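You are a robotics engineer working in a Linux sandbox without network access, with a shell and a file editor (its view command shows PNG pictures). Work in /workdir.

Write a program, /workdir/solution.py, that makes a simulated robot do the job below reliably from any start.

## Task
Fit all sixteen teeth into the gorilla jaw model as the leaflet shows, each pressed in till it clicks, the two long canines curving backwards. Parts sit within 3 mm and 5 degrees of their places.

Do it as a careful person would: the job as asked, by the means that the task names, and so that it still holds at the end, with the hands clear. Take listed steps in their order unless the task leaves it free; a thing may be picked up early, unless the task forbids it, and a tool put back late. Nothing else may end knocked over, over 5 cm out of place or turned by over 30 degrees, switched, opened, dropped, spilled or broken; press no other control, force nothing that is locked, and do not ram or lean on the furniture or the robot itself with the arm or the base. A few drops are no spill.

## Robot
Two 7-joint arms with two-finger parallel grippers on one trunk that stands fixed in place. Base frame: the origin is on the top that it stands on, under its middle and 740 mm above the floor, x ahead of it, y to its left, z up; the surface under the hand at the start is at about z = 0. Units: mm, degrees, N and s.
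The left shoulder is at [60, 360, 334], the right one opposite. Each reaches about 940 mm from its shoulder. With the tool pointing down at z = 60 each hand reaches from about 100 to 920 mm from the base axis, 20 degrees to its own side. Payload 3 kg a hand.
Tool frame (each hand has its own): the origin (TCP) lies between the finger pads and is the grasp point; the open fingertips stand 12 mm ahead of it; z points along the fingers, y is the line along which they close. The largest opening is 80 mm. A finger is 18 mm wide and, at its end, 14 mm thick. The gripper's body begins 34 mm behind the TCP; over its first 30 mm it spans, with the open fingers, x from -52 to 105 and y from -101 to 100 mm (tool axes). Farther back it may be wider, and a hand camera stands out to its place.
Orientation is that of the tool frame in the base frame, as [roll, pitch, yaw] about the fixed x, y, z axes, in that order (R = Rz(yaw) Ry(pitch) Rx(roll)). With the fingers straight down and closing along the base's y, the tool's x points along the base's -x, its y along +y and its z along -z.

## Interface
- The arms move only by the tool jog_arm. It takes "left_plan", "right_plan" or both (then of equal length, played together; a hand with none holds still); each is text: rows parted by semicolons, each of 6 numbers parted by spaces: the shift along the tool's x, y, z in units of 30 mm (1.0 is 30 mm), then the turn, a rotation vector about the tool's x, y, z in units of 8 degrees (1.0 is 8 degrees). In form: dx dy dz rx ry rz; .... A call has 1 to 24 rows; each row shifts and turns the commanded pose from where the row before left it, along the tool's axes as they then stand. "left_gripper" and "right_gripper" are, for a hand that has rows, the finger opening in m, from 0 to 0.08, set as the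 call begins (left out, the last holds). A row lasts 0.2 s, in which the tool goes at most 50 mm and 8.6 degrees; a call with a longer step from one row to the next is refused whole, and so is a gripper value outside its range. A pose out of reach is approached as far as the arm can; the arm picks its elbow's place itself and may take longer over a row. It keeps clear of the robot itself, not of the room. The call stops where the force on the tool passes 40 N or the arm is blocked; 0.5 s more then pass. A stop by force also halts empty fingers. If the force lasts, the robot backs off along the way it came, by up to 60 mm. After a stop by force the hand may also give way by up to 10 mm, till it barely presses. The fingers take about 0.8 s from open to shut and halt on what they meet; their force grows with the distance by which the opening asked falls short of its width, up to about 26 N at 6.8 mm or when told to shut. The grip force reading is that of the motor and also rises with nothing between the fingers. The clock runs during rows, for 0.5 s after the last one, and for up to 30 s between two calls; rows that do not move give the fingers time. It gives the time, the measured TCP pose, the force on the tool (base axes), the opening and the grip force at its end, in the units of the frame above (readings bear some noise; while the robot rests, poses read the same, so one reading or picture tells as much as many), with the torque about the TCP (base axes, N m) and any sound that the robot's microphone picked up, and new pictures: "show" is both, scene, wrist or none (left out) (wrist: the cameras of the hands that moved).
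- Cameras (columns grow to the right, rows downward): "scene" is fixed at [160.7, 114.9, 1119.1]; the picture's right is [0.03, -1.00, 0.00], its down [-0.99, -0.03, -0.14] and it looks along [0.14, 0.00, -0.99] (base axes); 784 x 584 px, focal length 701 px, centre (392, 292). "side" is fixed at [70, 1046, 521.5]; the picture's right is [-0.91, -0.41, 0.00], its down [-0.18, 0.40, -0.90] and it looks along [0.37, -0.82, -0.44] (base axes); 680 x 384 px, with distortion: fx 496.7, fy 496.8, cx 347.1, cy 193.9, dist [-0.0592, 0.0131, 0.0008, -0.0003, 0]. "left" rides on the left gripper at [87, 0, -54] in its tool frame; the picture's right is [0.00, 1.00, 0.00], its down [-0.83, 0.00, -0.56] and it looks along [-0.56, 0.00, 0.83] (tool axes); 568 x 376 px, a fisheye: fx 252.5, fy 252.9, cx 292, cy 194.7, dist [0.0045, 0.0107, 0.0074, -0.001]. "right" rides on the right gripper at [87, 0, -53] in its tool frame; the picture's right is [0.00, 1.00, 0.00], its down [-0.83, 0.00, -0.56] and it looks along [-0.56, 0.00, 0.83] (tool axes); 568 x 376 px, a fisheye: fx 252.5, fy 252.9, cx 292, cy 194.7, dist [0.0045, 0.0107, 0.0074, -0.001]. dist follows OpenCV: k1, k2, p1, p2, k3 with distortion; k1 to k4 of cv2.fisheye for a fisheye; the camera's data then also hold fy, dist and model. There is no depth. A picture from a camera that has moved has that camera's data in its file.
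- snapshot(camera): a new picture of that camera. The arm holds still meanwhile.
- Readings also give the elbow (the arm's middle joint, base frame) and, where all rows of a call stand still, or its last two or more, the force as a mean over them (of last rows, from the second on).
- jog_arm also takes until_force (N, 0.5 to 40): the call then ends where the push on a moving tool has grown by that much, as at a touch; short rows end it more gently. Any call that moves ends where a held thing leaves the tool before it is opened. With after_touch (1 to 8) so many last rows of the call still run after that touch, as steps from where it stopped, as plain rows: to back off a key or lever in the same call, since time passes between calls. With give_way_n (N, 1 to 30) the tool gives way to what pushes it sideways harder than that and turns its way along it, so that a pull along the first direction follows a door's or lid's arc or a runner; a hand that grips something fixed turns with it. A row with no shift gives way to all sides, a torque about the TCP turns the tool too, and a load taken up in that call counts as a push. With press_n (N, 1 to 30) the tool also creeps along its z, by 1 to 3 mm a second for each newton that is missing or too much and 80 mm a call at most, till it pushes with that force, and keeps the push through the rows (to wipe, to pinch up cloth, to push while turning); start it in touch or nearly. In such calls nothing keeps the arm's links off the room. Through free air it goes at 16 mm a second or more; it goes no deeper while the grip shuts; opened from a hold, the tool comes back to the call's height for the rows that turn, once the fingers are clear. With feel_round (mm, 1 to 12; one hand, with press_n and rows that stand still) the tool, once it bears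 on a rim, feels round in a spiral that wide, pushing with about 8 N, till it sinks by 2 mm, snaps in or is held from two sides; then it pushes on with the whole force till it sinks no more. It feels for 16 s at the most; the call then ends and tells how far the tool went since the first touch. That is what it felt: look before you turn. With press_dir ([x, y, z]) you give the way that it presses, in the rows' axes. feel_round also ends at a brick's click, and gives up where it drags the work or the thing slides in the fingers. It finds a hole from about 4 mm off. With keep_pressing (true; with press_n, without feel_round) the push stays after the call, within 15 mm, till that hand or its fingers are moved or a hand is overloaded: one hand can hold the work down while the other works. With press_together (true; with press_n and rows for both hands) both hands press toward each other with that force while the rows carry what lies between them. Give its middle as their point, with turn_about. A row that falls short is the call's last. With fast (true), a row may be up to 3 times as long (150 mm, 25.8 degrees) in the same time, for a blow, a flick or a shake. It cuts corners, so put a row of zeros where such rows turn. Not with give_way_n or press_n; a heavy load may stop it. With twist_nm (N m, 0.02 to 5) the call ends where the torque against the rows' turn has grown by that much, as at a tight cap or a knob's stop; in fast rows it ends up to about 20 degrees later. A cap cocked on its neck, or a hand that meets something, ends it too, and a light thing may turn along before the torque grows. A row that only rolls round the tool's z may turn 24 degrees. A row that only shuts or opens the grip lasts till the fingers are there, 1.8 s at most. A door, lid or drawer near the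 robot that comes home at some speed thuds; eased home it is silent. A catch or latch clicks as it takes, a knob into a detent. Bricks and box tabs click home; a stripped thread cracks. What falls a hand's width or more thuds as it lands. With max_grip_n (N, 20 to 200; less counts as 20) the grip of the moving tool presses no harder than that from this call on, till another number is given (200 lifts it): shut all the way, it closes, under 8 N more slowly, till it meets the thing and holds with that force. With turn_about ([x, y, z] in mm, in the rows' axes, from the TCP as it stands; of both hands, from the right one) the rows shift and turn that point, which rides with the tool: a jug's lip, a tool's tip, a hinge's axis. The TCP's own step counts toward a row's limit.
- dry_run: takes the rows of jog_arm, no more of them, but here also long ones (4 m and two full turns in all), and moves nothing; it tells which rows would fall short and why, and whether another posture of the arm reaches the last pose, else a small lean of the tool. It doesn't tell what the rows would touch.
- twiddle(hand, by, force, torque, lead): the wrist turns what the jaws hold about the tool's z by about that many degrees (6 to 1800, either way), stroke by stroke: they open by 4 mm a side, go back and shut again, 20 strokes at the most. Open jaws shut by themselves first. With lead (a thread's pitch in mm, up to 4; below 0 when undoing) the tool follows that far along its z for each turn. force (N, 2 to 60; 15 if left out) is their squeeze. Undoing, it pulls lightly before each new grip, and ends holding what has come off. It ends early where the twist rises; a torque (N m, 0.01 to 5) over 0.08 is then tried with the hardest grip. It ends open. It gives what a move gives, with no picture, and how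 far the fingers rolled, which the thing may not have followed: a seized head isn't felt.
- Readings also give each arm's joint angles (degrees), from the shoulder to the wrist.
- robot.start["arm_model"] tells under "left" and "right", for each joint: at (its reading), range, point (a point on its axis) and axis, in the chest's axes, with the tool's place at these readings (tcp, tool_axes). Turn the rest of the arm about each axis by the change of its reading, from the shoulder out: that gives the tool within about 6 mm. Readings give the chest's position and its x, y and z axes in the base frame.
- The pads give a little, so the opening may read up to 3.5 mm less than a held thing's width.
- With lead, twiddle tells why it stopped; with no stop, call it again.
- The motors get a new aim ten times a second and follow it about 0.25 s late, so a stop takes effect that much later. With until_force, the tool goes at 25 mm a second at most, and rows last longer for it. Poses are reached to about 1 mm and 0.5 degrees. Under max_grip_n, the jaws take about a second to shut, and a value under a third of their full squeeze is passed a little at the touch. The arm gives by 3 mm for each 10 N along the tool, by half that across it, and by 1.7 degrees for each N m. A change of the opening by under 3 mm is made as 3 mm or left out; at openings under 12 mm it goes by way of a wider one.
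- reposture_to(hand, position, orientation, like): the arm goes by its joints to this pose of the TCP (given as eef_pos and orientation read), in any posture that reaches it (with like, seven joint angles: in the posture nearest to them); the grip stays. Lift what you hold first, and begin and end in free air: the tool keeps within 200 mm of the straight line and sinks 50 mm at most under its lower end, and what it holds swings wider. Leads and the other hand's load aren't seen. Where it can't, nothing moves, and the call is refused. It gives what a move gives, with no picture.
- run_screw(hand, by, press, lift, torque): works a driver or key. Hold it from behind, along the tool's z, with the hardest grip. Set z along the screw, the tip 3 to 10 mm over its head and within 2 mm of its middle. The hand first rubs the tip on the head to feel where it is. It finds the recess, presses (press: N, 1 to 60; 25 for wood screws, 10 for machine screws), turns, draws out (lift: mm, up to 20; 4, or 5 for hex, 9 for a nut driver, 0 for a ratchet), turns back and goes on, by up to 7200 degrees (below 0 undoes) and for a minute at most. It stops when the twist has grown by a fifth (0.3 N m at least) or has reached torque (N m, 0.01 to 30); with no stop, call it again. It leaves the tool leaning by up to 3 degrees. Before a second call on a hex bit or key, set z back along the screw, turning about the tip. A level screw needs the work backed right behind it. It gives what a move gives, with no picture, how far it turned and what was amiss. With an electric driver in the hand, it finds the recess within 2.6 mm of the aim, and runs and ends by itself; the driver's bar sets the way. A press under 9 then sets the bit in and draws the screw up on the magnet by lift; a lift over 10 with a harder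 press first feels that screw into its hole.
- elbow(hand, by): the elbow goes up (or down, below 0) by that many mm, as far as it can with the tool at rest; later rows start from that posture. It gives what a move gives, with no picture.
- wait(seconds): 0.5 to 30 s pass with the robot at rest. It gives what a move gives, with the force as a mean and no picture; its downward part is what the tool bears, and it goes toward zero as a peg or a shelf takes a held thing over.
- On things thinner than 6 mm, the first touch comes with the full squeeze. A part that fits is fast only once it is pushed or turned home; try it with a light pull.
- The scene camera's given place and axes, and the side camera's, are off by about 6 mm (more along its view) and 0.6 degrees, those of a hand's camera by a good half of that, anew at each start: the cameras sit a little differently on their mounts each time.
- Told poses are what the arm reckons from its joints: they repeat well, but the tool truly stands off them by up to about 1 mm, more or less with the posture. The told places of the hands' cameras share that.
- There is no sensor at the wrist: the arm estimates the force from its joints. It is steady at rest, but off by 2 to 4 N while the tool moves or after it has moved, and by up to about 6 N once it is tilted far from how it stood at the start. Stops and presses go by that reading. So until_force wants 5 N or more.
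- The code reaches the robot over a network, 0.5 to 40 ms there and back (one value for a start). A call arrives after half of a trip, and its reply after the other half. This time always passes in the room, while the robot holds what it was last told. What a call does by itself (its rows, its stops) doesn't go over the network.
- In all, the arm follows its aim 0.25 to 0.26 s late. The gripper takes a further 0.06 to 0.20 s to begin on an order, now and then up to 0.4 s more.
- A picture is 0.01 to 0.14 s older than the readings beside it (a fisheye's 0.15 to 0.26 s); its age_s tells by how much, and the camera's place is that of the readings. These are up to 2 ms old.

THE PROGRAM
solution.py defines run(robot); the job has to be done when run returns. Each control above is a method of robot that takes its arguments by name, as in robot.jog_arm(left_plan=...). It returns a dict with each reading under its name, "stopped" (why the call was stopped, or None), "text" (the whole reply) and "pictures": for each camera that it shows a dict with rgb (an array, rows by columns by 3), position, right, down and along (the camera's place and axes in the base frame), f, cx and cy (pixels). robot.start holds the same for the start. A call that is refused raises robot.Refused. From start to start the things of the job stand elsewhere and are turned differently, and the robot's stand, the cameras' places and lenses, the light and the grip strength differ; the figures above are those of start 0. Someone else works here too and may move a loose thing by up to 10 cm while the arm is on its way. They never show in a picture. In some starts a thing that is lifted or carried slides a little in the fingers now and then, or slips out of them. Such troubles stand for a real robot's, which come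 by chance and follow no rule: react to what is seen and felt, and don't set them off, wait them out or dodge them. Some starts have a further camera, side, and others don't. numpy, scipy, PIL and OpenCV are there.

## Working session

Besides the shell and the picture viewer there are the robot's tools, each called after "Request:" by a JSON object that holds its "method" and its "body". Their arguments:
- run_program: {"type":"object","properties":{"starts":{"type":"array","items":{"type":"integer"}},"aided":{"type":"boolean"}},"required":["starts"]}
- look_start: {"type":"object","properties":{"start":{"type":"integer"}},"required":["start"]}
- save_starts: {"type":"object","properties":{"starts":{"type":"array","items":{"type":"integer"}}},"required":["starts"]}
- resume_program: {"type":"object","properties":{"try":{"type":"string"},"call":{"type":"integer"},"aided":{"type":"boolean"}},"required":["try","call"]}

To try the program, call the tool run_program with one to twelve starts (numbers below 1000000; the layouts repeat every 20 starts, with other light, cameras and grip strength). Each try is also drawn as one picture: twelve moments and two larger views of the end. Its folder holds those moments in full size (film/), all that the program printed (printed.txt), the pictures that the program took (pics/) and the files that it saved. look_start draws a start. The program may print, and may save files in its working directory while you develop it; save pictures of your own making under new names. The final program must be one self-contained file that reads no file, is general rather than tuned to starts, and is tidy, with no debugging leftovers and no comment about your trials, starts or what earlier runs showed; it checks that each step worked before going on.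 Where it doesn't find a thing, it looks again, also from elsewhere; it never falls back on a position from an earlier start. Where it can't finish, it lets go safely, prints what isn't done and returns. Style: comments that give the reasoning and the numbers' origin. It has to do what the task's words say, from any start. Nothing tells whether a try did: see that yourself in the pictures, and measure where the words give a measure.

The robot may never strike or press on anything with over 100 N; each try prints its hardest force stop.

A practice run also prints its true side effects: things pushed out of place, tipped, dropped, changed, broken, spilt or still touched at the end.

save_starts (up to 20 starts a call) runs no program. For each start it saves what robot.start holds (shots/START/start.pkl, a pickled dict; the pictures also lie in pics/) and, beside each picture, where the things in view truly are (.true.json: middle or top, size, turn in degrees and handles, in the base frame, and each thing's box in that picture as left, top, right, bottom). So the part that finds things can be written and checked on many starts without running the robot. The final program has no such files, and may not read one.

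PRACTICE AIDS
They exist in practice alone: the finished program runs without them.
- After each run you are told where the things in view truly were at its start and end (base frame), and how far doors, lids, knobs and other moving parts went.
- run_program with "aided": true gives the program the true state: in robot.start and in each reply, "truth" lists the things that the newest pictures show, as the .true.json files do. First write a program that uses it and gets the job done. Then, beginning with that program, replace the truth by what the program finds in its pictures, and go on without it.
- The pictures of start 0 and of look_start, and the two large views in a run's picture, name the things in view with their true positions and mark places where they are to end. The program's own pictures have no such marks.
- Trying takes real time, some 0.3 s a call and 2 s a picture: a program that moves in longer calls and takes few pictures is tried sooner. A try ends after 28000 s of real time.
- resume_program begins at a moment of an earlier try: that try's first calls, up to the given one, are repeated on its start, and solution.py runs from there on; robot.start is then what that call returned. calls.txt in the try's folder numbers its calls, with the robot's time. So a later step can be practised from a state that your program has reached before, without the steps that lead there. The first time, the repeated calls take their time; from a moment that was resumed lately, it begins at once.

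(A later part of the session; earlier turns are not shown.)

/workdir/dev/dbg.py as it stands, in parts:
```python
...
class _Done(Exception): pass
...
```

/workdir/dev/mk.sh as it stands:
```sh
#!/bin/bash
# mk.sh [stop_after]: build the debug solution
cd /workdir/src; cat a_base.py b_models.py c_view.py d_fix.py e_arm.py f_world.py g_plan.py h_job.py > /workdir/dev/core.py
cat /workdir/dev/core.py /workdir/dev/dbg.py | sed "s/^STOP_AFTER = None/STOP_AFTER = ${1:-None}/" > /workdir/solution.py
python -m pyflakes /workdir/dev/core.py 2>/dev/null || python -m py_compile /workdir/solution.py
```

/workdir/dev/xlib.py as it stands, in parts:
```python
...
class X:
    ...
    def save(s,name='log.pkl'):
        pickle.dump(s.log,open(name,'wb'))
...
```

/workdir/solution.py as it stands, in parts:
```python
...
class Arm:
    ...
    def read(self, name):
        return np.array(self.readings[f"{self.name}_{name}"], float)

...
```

Request:
{"method": "run_program", "body": {"starts": [247,248,249,250,251,252,253,254]}}

```text
start 247: the program ran to its end; ended at 1669 s after 1069 calls; force stops 0; side effects: none; picture: runs/051_start247/film.png
truly, at the start (base frame, mm): gorilla jaw model middle [310.0, 11.0, 47.0], turned 88.0 degrees; molar tooth middle [250.0, 265.0, 11.0], turned 159.0 degrees; incisor tooth middle [512.0, 158.0, 9.0], turned 152.0 degrees; canine tooth middle [459.0, 453.0, 11.0], turned 113.0 degrees; premolar tooth middle [418.0, 141.0, 10.0], turned -101.0 degrees; molar tooth middle [277.0, 387.0, 12.0], turned 46.0 degrees; incisor tooth middle [450.0, 317.0, 7.0], turned 59.0 degrees; molar tooth middle [475.0, 308.0, 12.0], turned 127.0 degrees; premolar tooth middle [271.0, 189.0, 10.0], turned 146.0 degrees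; molar tooth middle [380.0, -352.0, 11.0], turned 159.0 degrees; premolar tooth middle [435.0, -222.0, 10.0], turned -151.0 degrees; incisor tooth middle [446.0, -364.0, 7.0], turned -99.0 degrees; molar tooth middle [266.0, -363.0, 11.0], turned -33.0 degrees; premolar tooth middle [471.0, -272.0, 10.0], turned 160.0 degrees; canine tooth middle [325.0, -407.0, 11.0], turned 123.0 degrees; molar tooth middle [261.0, -222.0, 11.0], turned -176.0 degrees
truly, at the end (base frame, mm): gorilla jaw model middle [309.0, 12.0, 47.0], turned 88.0 degrees; molar tooth middle [317.0, -39.0, 52.0], turned -92.0 degrees; incisor tooth middle [407.0, 35.0, 55.0], turned -91.0 degrees; canine tooth middle [391.0, -40.0, 63.0], turned 89.0 degrees; premolar tooth middle [343.0, -39.0, 53.0], turned -93.0 degrees; molar tooth middle [320.0, 61.0, 52.0], turned -93.0 degrees; incisor tooth middle [405.0, -18.0, 55.0], turned -92.0 degrees; molar tooth middle [259.0, 63.0, 52.0], turned -92.0 degrees; premolar tooth middle [347.0, 60.0, 53.0], turned -93.0 degrees; molar tooth middle [286.0, -38.0, 52.0], turned -93.0 degrees; premolar tooth middle [369.0, 60.0, 53.0], turned -93.0 degrees; incisor tooth middle [408.0, 17.0, 55.0], turned 89.0 degrees; molar tooth middle [290.0, 62.0, 52.0], turned 87.0 degrees; premolar tooth middle [366.0, -40.0, 53.0], turned -95.0 degrees; canine tooth middle [395.0, 58.0, 63.0], turned 86.0 degrees; molar tooth middle [256.0, -36.0, 52.0], turned -92.0 degrees
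Beginning anew: from close by, there is no room to take the incisor.
All sixteen teeth have clicked home.

start 248: the program ran to its end; ended at 16858 s after 7642 calls; force stops 1, the hardest at 40 N; side effects: none; picture: runs/051_start248/film.png
truly, at the start (base frame, mm): gorilla jaw model middle [373.0, 140.0, 47.0], turned -90.0 degrees; molar tooth middle [328.0, 551.0, 11.0], turned -46.0 degrees; incisor tooth middle [277.0, 429.0, 9.0], turned -115.0 degrees; canine tooth middle [295.0, 288.0, 11.0], turned 151.0 degrees; premolar tooth middle [239.0, 288.0, 10.0], turned 104.0 degrees; molar tooth middle [432.0, 512.0, 12.0], turned -152.0 degrees; incisor tooth middle [512.0, 293.0, 9.0], turned 174.0 degrees; molar tooth middle [294.0, 481.0, 11.0], turned 57.0 degrees; premolar tooth middle [434.0, 350.0, 10.0], turned 125.0 degrees; molar tooth middle [357.0, 12.0, 11.0], turned 130.0 degrees; premolar tooth middle [270.0, -166.0, 10.0], turned 173.0 degrees; incisor tooth middle [473.0, -180.0, 7.0], turned 59.0 degrees; molar tooth middle [475.0, -130.0, 11.0], turned 17.0 degrees; premolar tooth middle [282.0, -10.0, 10.0], turned 96.0 degrees; canine tooth middle [384.0, -87.0, 39.0], turned 6.0 degrees; molar tooth middle [377.0, -248.0, 11.0], turned 114.0 degrees
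truly, at the end (base frame, mm): gorilla jaw model middle [373.0, 141.0, 47.0], turned -90.0 degrees; molar tooth middle [425.0, 191.0, 52.0], turned -91.0 degrees; incisor tooth middle [276.0, 114.0, 55.0], turned -90.0 degrees; canine tooth middle [295.0, 288.0, 11.0], turned 151.0 degrees; premolar tooth middle [727.0, -95.0, 10.0], turned -90.0 degrees; molar tooth middle [564.0, 516.0, 12.0], turned -32.0 degrees; incisor tooth middle [276.0, 168.0, 55.0], turned -90.0 degrees; molar tooth middle [364.0, 91.0, 52.0], turned 90.0 degrees; premolar tooth middle [337.0, 91.0, 53.0], turned -91.0 degrees; molar tooth middle [394.0, 191.0, 52.0], turned -90.0 degrees; premolar tooth middle [337.0, 191.0, 53.0], turned -90.0 degrees; incisor tooth middle [274.0, 132.0, 55.0], turned -91.0 degrees; molar tooth middle [394.0, 91.0, 52.0], turned 89.0 degrees; premolar tooth middle [315.0, 91.0, 53.0], turned -90.0 degrees; canine tooth middle [289.0, 92.0, 63.0], turned -91.0 degrees; molar tooth middle [425.0, 91.0, 52.0], turned 90.0 degrees
ne isn't where it was.
Beginning anew: the fingers missed the canine.
Beginning anew: the canine isn't where it was.
Beginning anew: the canine isn't where it was.
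Beginning anew: the canine isn't where it was.
Beginning anew: the canine isn't where it was.
Beginning anew: the canine isn't where it was.
Beginning anew: from close by, there is no room to take the canine.
Beginning anew: the canine isn't where it was.
Beginning anew: the canine isn't where it was.
Beginning anew: the canine isn't where it was.
Beginning anew: the canine isn't where it was.
Beginning anew: the canine isn't where it was.
Beginning anew: the canine isn't where it was.
Beginning anew: the canine isn't where it was.
Beginning anew: the canine isn't where it was.
Beginning anew: the canine isn't where it was.
Beginning anew: the canine isn't where it was.
Beginning anew: the canine isn't where it was.
Beginning anew: the canine isn't where it was.
Beginning anew: the canine isn't where it was.
Beginning anew: the canine isn't where it was.
Beginning anew: the canine isn't where it was.
Beginning anew: the canine isn't where it was.
Beginning anew: from close by, there is no room to take the canine.
Beginning anew: the canine isn't where it was.
Beginning anew: the canine isn't where it was.
Beginning anew: the canine isn't where it was.
Beginning anew: from close by, there is no room to take the canine.
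Beginning anew: from close by, there is no room to take the canine.
Beginning anew: the canine isn't where it was.
Beginning anew: the canine isn't where it was.
Beginning anew: the canine isn't where it was.
Beginning anew: the canine isn't where it was.
Beginning anew: the canine isn't where it was.
Beginning anew: the canine isn't where it was.
Beginning anew: the canine isn't where it was.
Beginning anew: the canine isn't where it was.
Beginning anew: the canine isn't where it was.
Beginning anew: the canine isn't where it was.
Beginning anew: the canine isn't where it was.
Beginning anew: the canine isn't where it was.
Beginning anew: from close by, there is no room to take the canine.
Beginning anew: the canine isn't where it was.
Beginning anew: from close by, there is no room to take the canine.
Beginning anew: the canine isn't where it was.
Beginning anew: from close by, there is no room to take the canine.
Beginning anew: from close by, there is no room to take the canine.
Not every canine could be fitted; going on with the other teeth.
Not done: molar, premolar, canine.

start 249: the program ran to its end; ended at 1727 s after 1062 calls; force stops 0; side effects: none; picture: runs/051_start249/film.png
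truly, at the start (base frame, mm): gorilla jaw model middle [426.0, 28.0, 47.0], turned -91.0 degrees; molar tooth middle [490.0, 236.0, 11.0], turned 139.0 degrees; incisor tooth middle [473.0, 146.0, 7.0], turned -160.0 degrees; canine tooth middle [519.0, 314.0, 11.0], turned -92.0 degrees; premolar tooth middle [329.0, 304.0, 10.0], turned 24.0 degrees; molar tooth middle [524.0, 410.0, 12.0], turned 120.0 degrees; incisor tooth middle [296.0, 458.0, 9.0], turned -74.0 degrees; molar tooth middle [493.0, 166.0, 12.0], turned -172.0 degrees; premolar tooth middle [447.0, 460.0, 10.0], turned -39.0 degrees; molar tooth middle [430.0, -379.0, 11.0], turned 175.0 degrees; premolar tooth middle [295.0, -251.0, 10.0], turned -88.0 degrees; incisor tooth middle [508.0, -329.0, 7.0], turned 113.0 degrees; molar tooth middle [463.0, -299.0, 11.0], turned -156.0 degrees; premolar tooth middle [305.0, -323.0, 10.0], turned 124.0 degrees; canine tooth middle [334.0, -367.0, 11.0], turned 41.0 degrees; molar tooth middle [361.0, -103.0, 11.0], turned 168.0 degrees
truly, at the end (base frame, mm): gorilla jaw model middle [427.0, 28.0, 47.0], turned -91.0 degrees; molar tooth middle [417.0, -22.0, 52.0], turned 90.0 degrees; incisor tooth middle [330.0, 56.0, 55.0], turned -89.0 degrees; canine tooth middle [342.0, -20.0, 63.0], turned -92.0 degrees; premolar tooth middle [369.0, 78.0, 53.0], turned -92.0 degrees; molar tooth middle [479.0, 77.0, 52.0], turned 90.0 degrees; incisor tooth middle [327.0, 20.0, 55.0], turned -92.0 degrees; molar tooth middle [448.0, 77.0, 52.0], turned -91.0 degrees; premolar tooth middle [391.0, 78.0, 53.0], turned -90.0 degrees; molar tooth middle [478.0, -23.0, 52.0], turned 89.0 degrees; premolar tooth middle [390.0, -22.0, 53.0], turned -90.0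 degrees; incisor tooth middle [329.0, 2.0, 55.0], turned 88.0 degrees; molar tooth middle [447.0, -23.0, 52.0], turned 90.0 degrees; premolar tooth middle [368.0, -22.0, 53.0], turned -91.0 degrees; canine tooth middle [343.0, 78.0, 63.0], turned -90.0 degrees; molar tooth middle [418.0, 78.0, 52.0], turned -91.0 degrees
Beginning anew: from close by, there is no room to take the incisor.
Beginning anew: from close by, there is no room to take the canine.
All sixteen teeth have clicked home.

start 250: the program ran to its end; ended at 2016 s after 1214 calls; force stops 0; side effects: none; picture: runs/051_start250/film.png
truly, at the start (base frame, mm): gorilla jaw model middle [306.0, 91.0, 47.0], turned -88.0 degrees; molar tooth middle [283.0, 254.0, 11.0], turned 91.0 degrees; incisor tooth middle [360.0, 230.0, 9.0], turned 74.0 degrees; canine tooth middle [510.0, 161.0, 11.0], turned 72.0 degrees; premolar tooth middle [480.0, 478.0, 10.0], turned -143.0 degrees; molar tooth middle [331.0, 492.0, 12.0], turned 40.0 degrees; incisor tooth middle [556.0, 256.0, 9.0], turned 120.0 degrees; molar tooth middle [438.0, 353.0, 12.0], turned 55.0 degrees; premolar tooth middle [267.0, 415.0, 10.0], turned 14.0 degrees; molar tooth middle [486.0, -75.0, 11.0], turned 179.0 degrees; premolar tooth middle [488.0, -284.0, 10.0], turned -142.0 degrees; incisor tooth middle [315.0, -272.0, 7.0], turned -169.0 degrees; molar tooth middle [307.0, -185.0, 11.0], turned 68.0 degrees; premolar tooth middle [348.0, -52.0, 10.0], turned -150.0 degrees; canine tooth middle [547.0, -169.0, 11.0], turned -35.0 degrees; molar tooth middle [385.0, -302.0, 11.0], turned 13.0 degrees
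truly, at the end (base frame, mm): gorilla jaw model middle [306.0, 92.0, 47.0], turned -88.0 degrees; molar tooth middle [298.0, 41.0, 52.0], turned 91.0 degrees; incisor tooth middle [207.0, 80.0, 55.0], turned -88.0 degrees; canine tooth middle [223.0, 40.0, 63.0], turned -89.0 degrees; premolar tooth middle [269.0, 141.0, 53.0], turned -89.0 degrees; molar tooth middle [326.0, 142.0, 52.0], turned -88.0 degrees; incisor tooth middle [210.0, 62.0, 55.0], turned -88.0 degrees; molar tooth middle [329.0, 42.0, 52.0], turned 92.0 degrees; premolar tooth middle [249.0, 40.0, 53.0], turned -89.0 degrees; molar tooth middle [359.0, 43.0, 52.0], turned 93.0 degrees; premolar tooth middle [246.0, 140.0, 53.0], turned -88.0 degrees; incisor tooth middle [208.0, 115.0, 55.0], turned -89.0 degrees; molar tooth middle [356.0, 143.0, 52.0], turned -89.0 degrees; premolar tooth middle [272.0, 41.0, 53.0], turned -89.0 degrees; canine tooth middle [220.0, 138.0, 63.0], turned -90.0 degrees; molar tooth middle [295.0, 141.0, 52.0], turned -88.0 degrees
Beginning anew: from close by, there is no room to take the premolar.
Beginning anew: from close by, there is no room to take the incisor.
All sixteen teeth have clicked home.

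start 251: the program ran to its end; ended at 1842 s after 1118 calls; force stops 0; side effects: none; picture: runs/051_start251/film.png
truly, at the start (base frame, mm): gorilla jaw model middle [443.0, 62.0, 47.0], turned -87.0 degrees; molar tooth middle [292.0, 330.0, 11.0], turned -93.0 degrees; incisor tooth middle [340.0, 458.0, 9.0], turned 92.0 degrees; canine tooth middle [525.0, 333.0, 11.0], turned -112.0 degrees; premolar tooth middle [355.0, 219.0, 10.0], turned 68.0 degrees; molar tooth middle [538.0, 385.0, 12.0], turned -51.0 degrees; incisor tooth middle [380.0, 215.0, 9.0], turned 18.0 degrees; molar tooth middle [392.0, 471.0, 12.0], turned -64.0 degrees; premolar tooth middle [492.0, 249.0, 10.0], turned 121.0 degrees; molar tooth middle [385.0, -333.0, 11.0], turned -177.0 degrees; premolar tooth middle [534.0, -259.0, 10.0], turned 95.0 degrees; incisor tooth middle [497.0, -126.0, 7.0], turned 146.0 degrees; molar tooth middle [354.0, -141.0, 11.0], turned 39.0 degrees; premolar tooth middle [498.0, -179.0, 10.0], turned -90.0 degrees; canine tooth middle [533.0, -149.0, 11.0], turned -116.0 degrees; molar tooth middle [312.0, -299.0, 11.0], turned -100.0 degrees
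truly, at the end (base frame, mm): gorilla jaw model middle [444.0, 62.0, 47.0], turned -87.0 degrees; molar tooth middle [468.0, 13.0, 52.0], turned 94.0 degrees; incisor tooth middle [344.0, 65.0, 55.0], turned -86.0 degrees; canine tooth middle [362.0, 8.0, 63.0], turned -89.0 degrees; premolar tooth middle [388.0, 9.0, 53.0], turned -88.0 degrees; molar tooth middle [437.0, 11.0, 52.0], turned 93.0 degrees; incisor tooth middle [345.0, 83.0, 55.0], turned -87.0 degrees; molar tooth middle [432.0, 111.0, 52.0], turned 93.0 degrees; premolar tooth middle [405.0, 110.0, 53.0], turned 93.0 degrees; molar tooth middle [498.0, 15.0, 52.0], turned 94.0 degrees; premolar tooth middle [411.0, 10.0, 53.0], turned -87.0 degrees; incisor tooth middle [345.0, 48.0, 55.0], turned 95.0 degrees; molar tooth middle [462.0, 113.0, 52.0], turned 93.0 degrees; premolar tooth middle [383.0, 109.0, 53.0], turned 93.0 degrees; canine tooth middle [357.0, 106.0, 63.0], turned -89.0 degrees; molar tooth middle [493.0, 115.0, 52.0], turned 93.0 degrees
Beginning anew: from close by, there is no room to take the canine.
All sixteen teeth have clicked home.

start 252: the program ran to its end; ended at 2029 s after 1216 calls; force stops 0; side effects: none; picture: runs/051_start252/film.png
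truly, at the start (base frame, mm): gorilla jaw model middle [263.0, 69.0, 47.0], turned -91.0 degrees; molar tooth middle [457.0, 341.0, 11.0], turned 143.0 degrees; incisor tooth middle [438.0, 428.0, 9.0], turned -54.0 degrees; canine tooth middle [386.0, 211.0, 11.0], turned -6.0 degrees; premolar tooth middle [445.0, 480.0, 10.0], turned 38.0 degrees; molar tooth middle [252.0, 355.0, 12.0], turned 13.0 degrees; incisor tooth middle [269.0, 447.0, 9.0], turned 86.0 degrees; molar tooth middle [258.0, 315.0, 12.0], turned -152.0 degrees; premolar tooth middle [430.0, 220.0, 10.0], turned -21.0 degrees; molar tooth middle [251.0, -101.0, 11.0], turned -129.0 degrees; premolar tooth middle [316.0, -307.0, 10.0], turned -26.0 degrees; incisor tooth middle [472.0, -130.0, 7.0], turned -115.0 degrees; molar tooth middle [473.0, -182.0, 11.0], turned 111.0 degrees; premolar tooth middle [371.0, -265.0, 10.0], turned 45.0 degrees; canine tooth middle [399.0, -365.0, 11.0], turned -80.0 degrees; molar tooth middle [448.0, -58.0, 11.0], turned 86.0 degrees
truly, at the end (base frame, mm): gorilla jaw model middle [263.0, 69.0, 47.0], turned -91.0 degrees; molar tooth middle [314.0, 19.0, 52.0], turned 90.0 degrees; incisor tooth middle [166.0, 44.0, 55.0], turned 89.0 degrees; canine tooth middle [179.0, 21.0, 63.0], turned -93.0 degrees; premolar tooth middle [228.0, 120.0, 53.0], turned -91.0 degrees; molar tooth middle [253.0, 19.0, 52.0], turned -91.0 degrees; incisor tooth middle [164.0, 62.0, 55.0], turned -92.0 degrees; molar tooth middle [316.0, 119.0, 52.0], turned 90.0 degrees; premolar tooth middle [206.0, 120.0, 53.0], turned -91.0 degrees; molar tooth middle [285.0, 119.0, 52.0], turned -91.0 degrees; premolar tooth middle [227.0, 20.0, 53.0], turned -91.0 degrees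; incisor tooth middle [167.0, 97.0, 55.0], turned 90.0 degrees; molar tooth middle [255.0, 119.0, 52.0], turned -91.0 degrees; premolar tooth middle [204.0, 20.0, 53.0], turned -92.0 degrees; canine tooth middle [180.0, 119.0, 63.0], turned -91.0 degrees; molar tooth middle [284.0, 19.0, 52.0], turned 90.0 degrees
Beginning anew: from close by, there is no room to take the molar.
Beginning anew: the incisor isn't where it was.
Beginning anew: from close by, there is no room to take the incisor.
All sixteen teeth have clicked home.

start 253: the program ran to its end; ended at 1957 s after 1185 calls; force stops 0; side effects: none; picture: runs/051_start253/film.png
truly, at the start (base frame, mm): gorilla jaw model middle [386.0, -10.0, 47.0], turned -90.0 degrees; molar tooth middle [260.0, 323.0, 11.0], turned -140.0 degrees; incisor tooth middle [466.0, 100.0, 7.0], turned 59.0 degrees; canine tooth middle [351.0, 374.0, 11.0], turned 5.0 degrees; premolar tooth middle [237.0, 152.0, 10.0], turned 23.0 degrees; molar tooth middle [342.0, 105.0, 12.0], turned -147.0 degrees; incisor tooth middle [218.0, 246.0, 9.0], turned -64.0 degrees; molar tooth middle [440.0, 336.0, 12.0], turned -121.0 degrees; premolar tooth middle [484.0, 175.0, 10.0], turned 23.0 degrees; molar tooth middle [320.0, -132.0, 11.0], turned 64.0 degrees; premolar tooth middle [473.0, -399.0, 10.0], turned -43.0 degrees; incisor tooth middle [427.0, -144.0, 7.0], turned 21.0 degrees; molar tooth middle [247.0, -328.0, 11.0], turned 11.0 degrees; premolar tooth middle [430.0, -256.0, 10.0], turned 162.0 degrees; canine tooth middle [327.0, -452.0, 11.0], turned -171.0 degrees; molar tooth middle [281.0, -228.0, 11.0], turned 3.0 degrees
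truly, at the end (base frame, mm): gorilla jaw model middle [386.0, -10.0, 47.0], turned -90.0 degrees; molar tooth middle [437.0, 40.0, 52.0], turned -91.0 degrees; incisor tooth middle [287.0, -19.0, 55.0], turned -90.0 degrees; canine tooth middle [301.0, -59.0, 63.0], turned -91.0 degrees; premolar tooth middle [350.0, 40.0, 53.0], turned -89.0 degrees; molar tooth middle [376.0, -60.0, 52.0], turned -90.0 degrees; incisor tooth middle [287.0, -1.0, 55.0], turned -91.0 degrees; molar tooth middle [376.0, 40.0, 52.0], turned -90.0 degrees; premolar tooth middle [350.0, -60.0, 53.0], turned -90.0 degrees; molar tooth middle [437.0, -60.0, 52.0], turned 91.0 degrees; premolar tooth middle [327.0, 40.0, 53.0], turned -90.0 degrees; incisor tooth middle [289.0, -36.0, 55.0], turned 90.0 degrees; molar tooth middle [407.0, -60.0, 52.0], turned 91.0 degrees; premolar tooth middle [327.0, -60.0, 53.0], turned -90.0 degrees; canine tooth middle [302.0, 39.0, 63.0], turned -92.0 degrees; molar tooth middle [407.0, 40.0, 52.0], turned -90.0 degrees
Beginning anew: from close by, there is no room to take the incisor.
Beginning anew: from close by, there is no room to take the incisor.
Beginning anew: from close by, there is no room to take the incisor.
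Beginning anew: from close by, there is no room to take the incisor.
All sixteen teeth have clicked home.

start 254: the program ran to its end; ended at 1852 s after 1146 calls; force stops 0; side effects: none; picture: runs/051_start254/film.png
truly, at the start (base frame, mm): gorilla jaw model middle [376.0, -60.0, 47.0], turned -91.0 degrees; molar tooth middle [458.0, 146.0, 11.0], turned -87.0 degrees; incisor tooth middle [241.0, 256.0, 9.0], turned 14.0 degrees; canine tooth middle [464.0, 274.0, 11.0], turned -104.0 degrees; premolar tooth middle [254.0, 71.0, 10.0], turned -83.0 degrees; molar tooth middle [295.0, 196.0, 11.0], turned 59.0 degrees; incisor tooth middle [213.0, 226.0, 9.0], turned -45.0 degrees; molar tooth middle [431.0, 362.0, 12.0], turned 33.0 degrees; premolar tooth middle [471.0, 331.0, 10.0], turned -71.0 degrees; molar tooth middle [416.0, -199.0, 11.0], turned -51.0 degrees; premolar tooth middle [350.0, -443.0, 10.0], turned -94.0 degrees; incisor tooth middle [349.0, -491.0, 7.0], turned 81.0 degrees; molar tooth middle [233.0, -313.0, 11.0], turned -124.0 degrees; premolar tooth middle [230.0, -248.0, 10.0], turned 116.0 degrees; canine tooth middle [477.0, -392.0, 11.0], turned -38.0 degrees; molar tooth middle [479.0, -320.0, 11.0], turned -82.0 degrees
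truly, at the end (base frame, mm): gorilla jaw model middle [375.0, -59.0, 47.0], turned -91.0 degrees; molar tooth middle [397.0, -10.0, 52.0], turned -92.0 degrees; incisor tooth middle [276.0, -49.0, 55.0], turned -89.0 degrees; canine tooth middle [290.0, -107.0, 63.0], turned -90.0 degrees; premolar tooth middle [340.0, -9.0, 53.0], turned -92.0 degrees; molar tooth middle [396.0, -110.0, 52.0], turned 89.0 degrees; incisor tooth middle [278.0, -85.0, 55.0], turned -91.0 degrees; molar tooth middle [428.0, -10.0, 52.0], turned -91.0 degrees; premolar tooth middle [339.0, -109.0, 53.0], turned -89.0 degrees; molar tooth middle [426.0, -110.0, 52.0], turned 88.0 degrees; premolar tooth middle [316.0, -109.0, 53.0], turned -93.0 degrees; incisor tooth middle [279.0, -31.0, 55.0], turned 88.0 degrees; molar tooth middle [367.0, -9.0, 52.0], turned -90.0 degrees; premolar tooth middle [318.0, -9.0, 53.0], turned -91.0 degrees; canine tooth middle [292.0, -9.0, 63.0], turned -92.0 degrees; molar tooth middle [365.0, -109.0, 52.0], turned -90.0 degrees
Beginning anew: the tooth slipped out.
Beginning anew: from close by, there is no room to take the incisor.
Beginning anew: the tooth slipped out.
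All sixteen teeth have clicked home.
```

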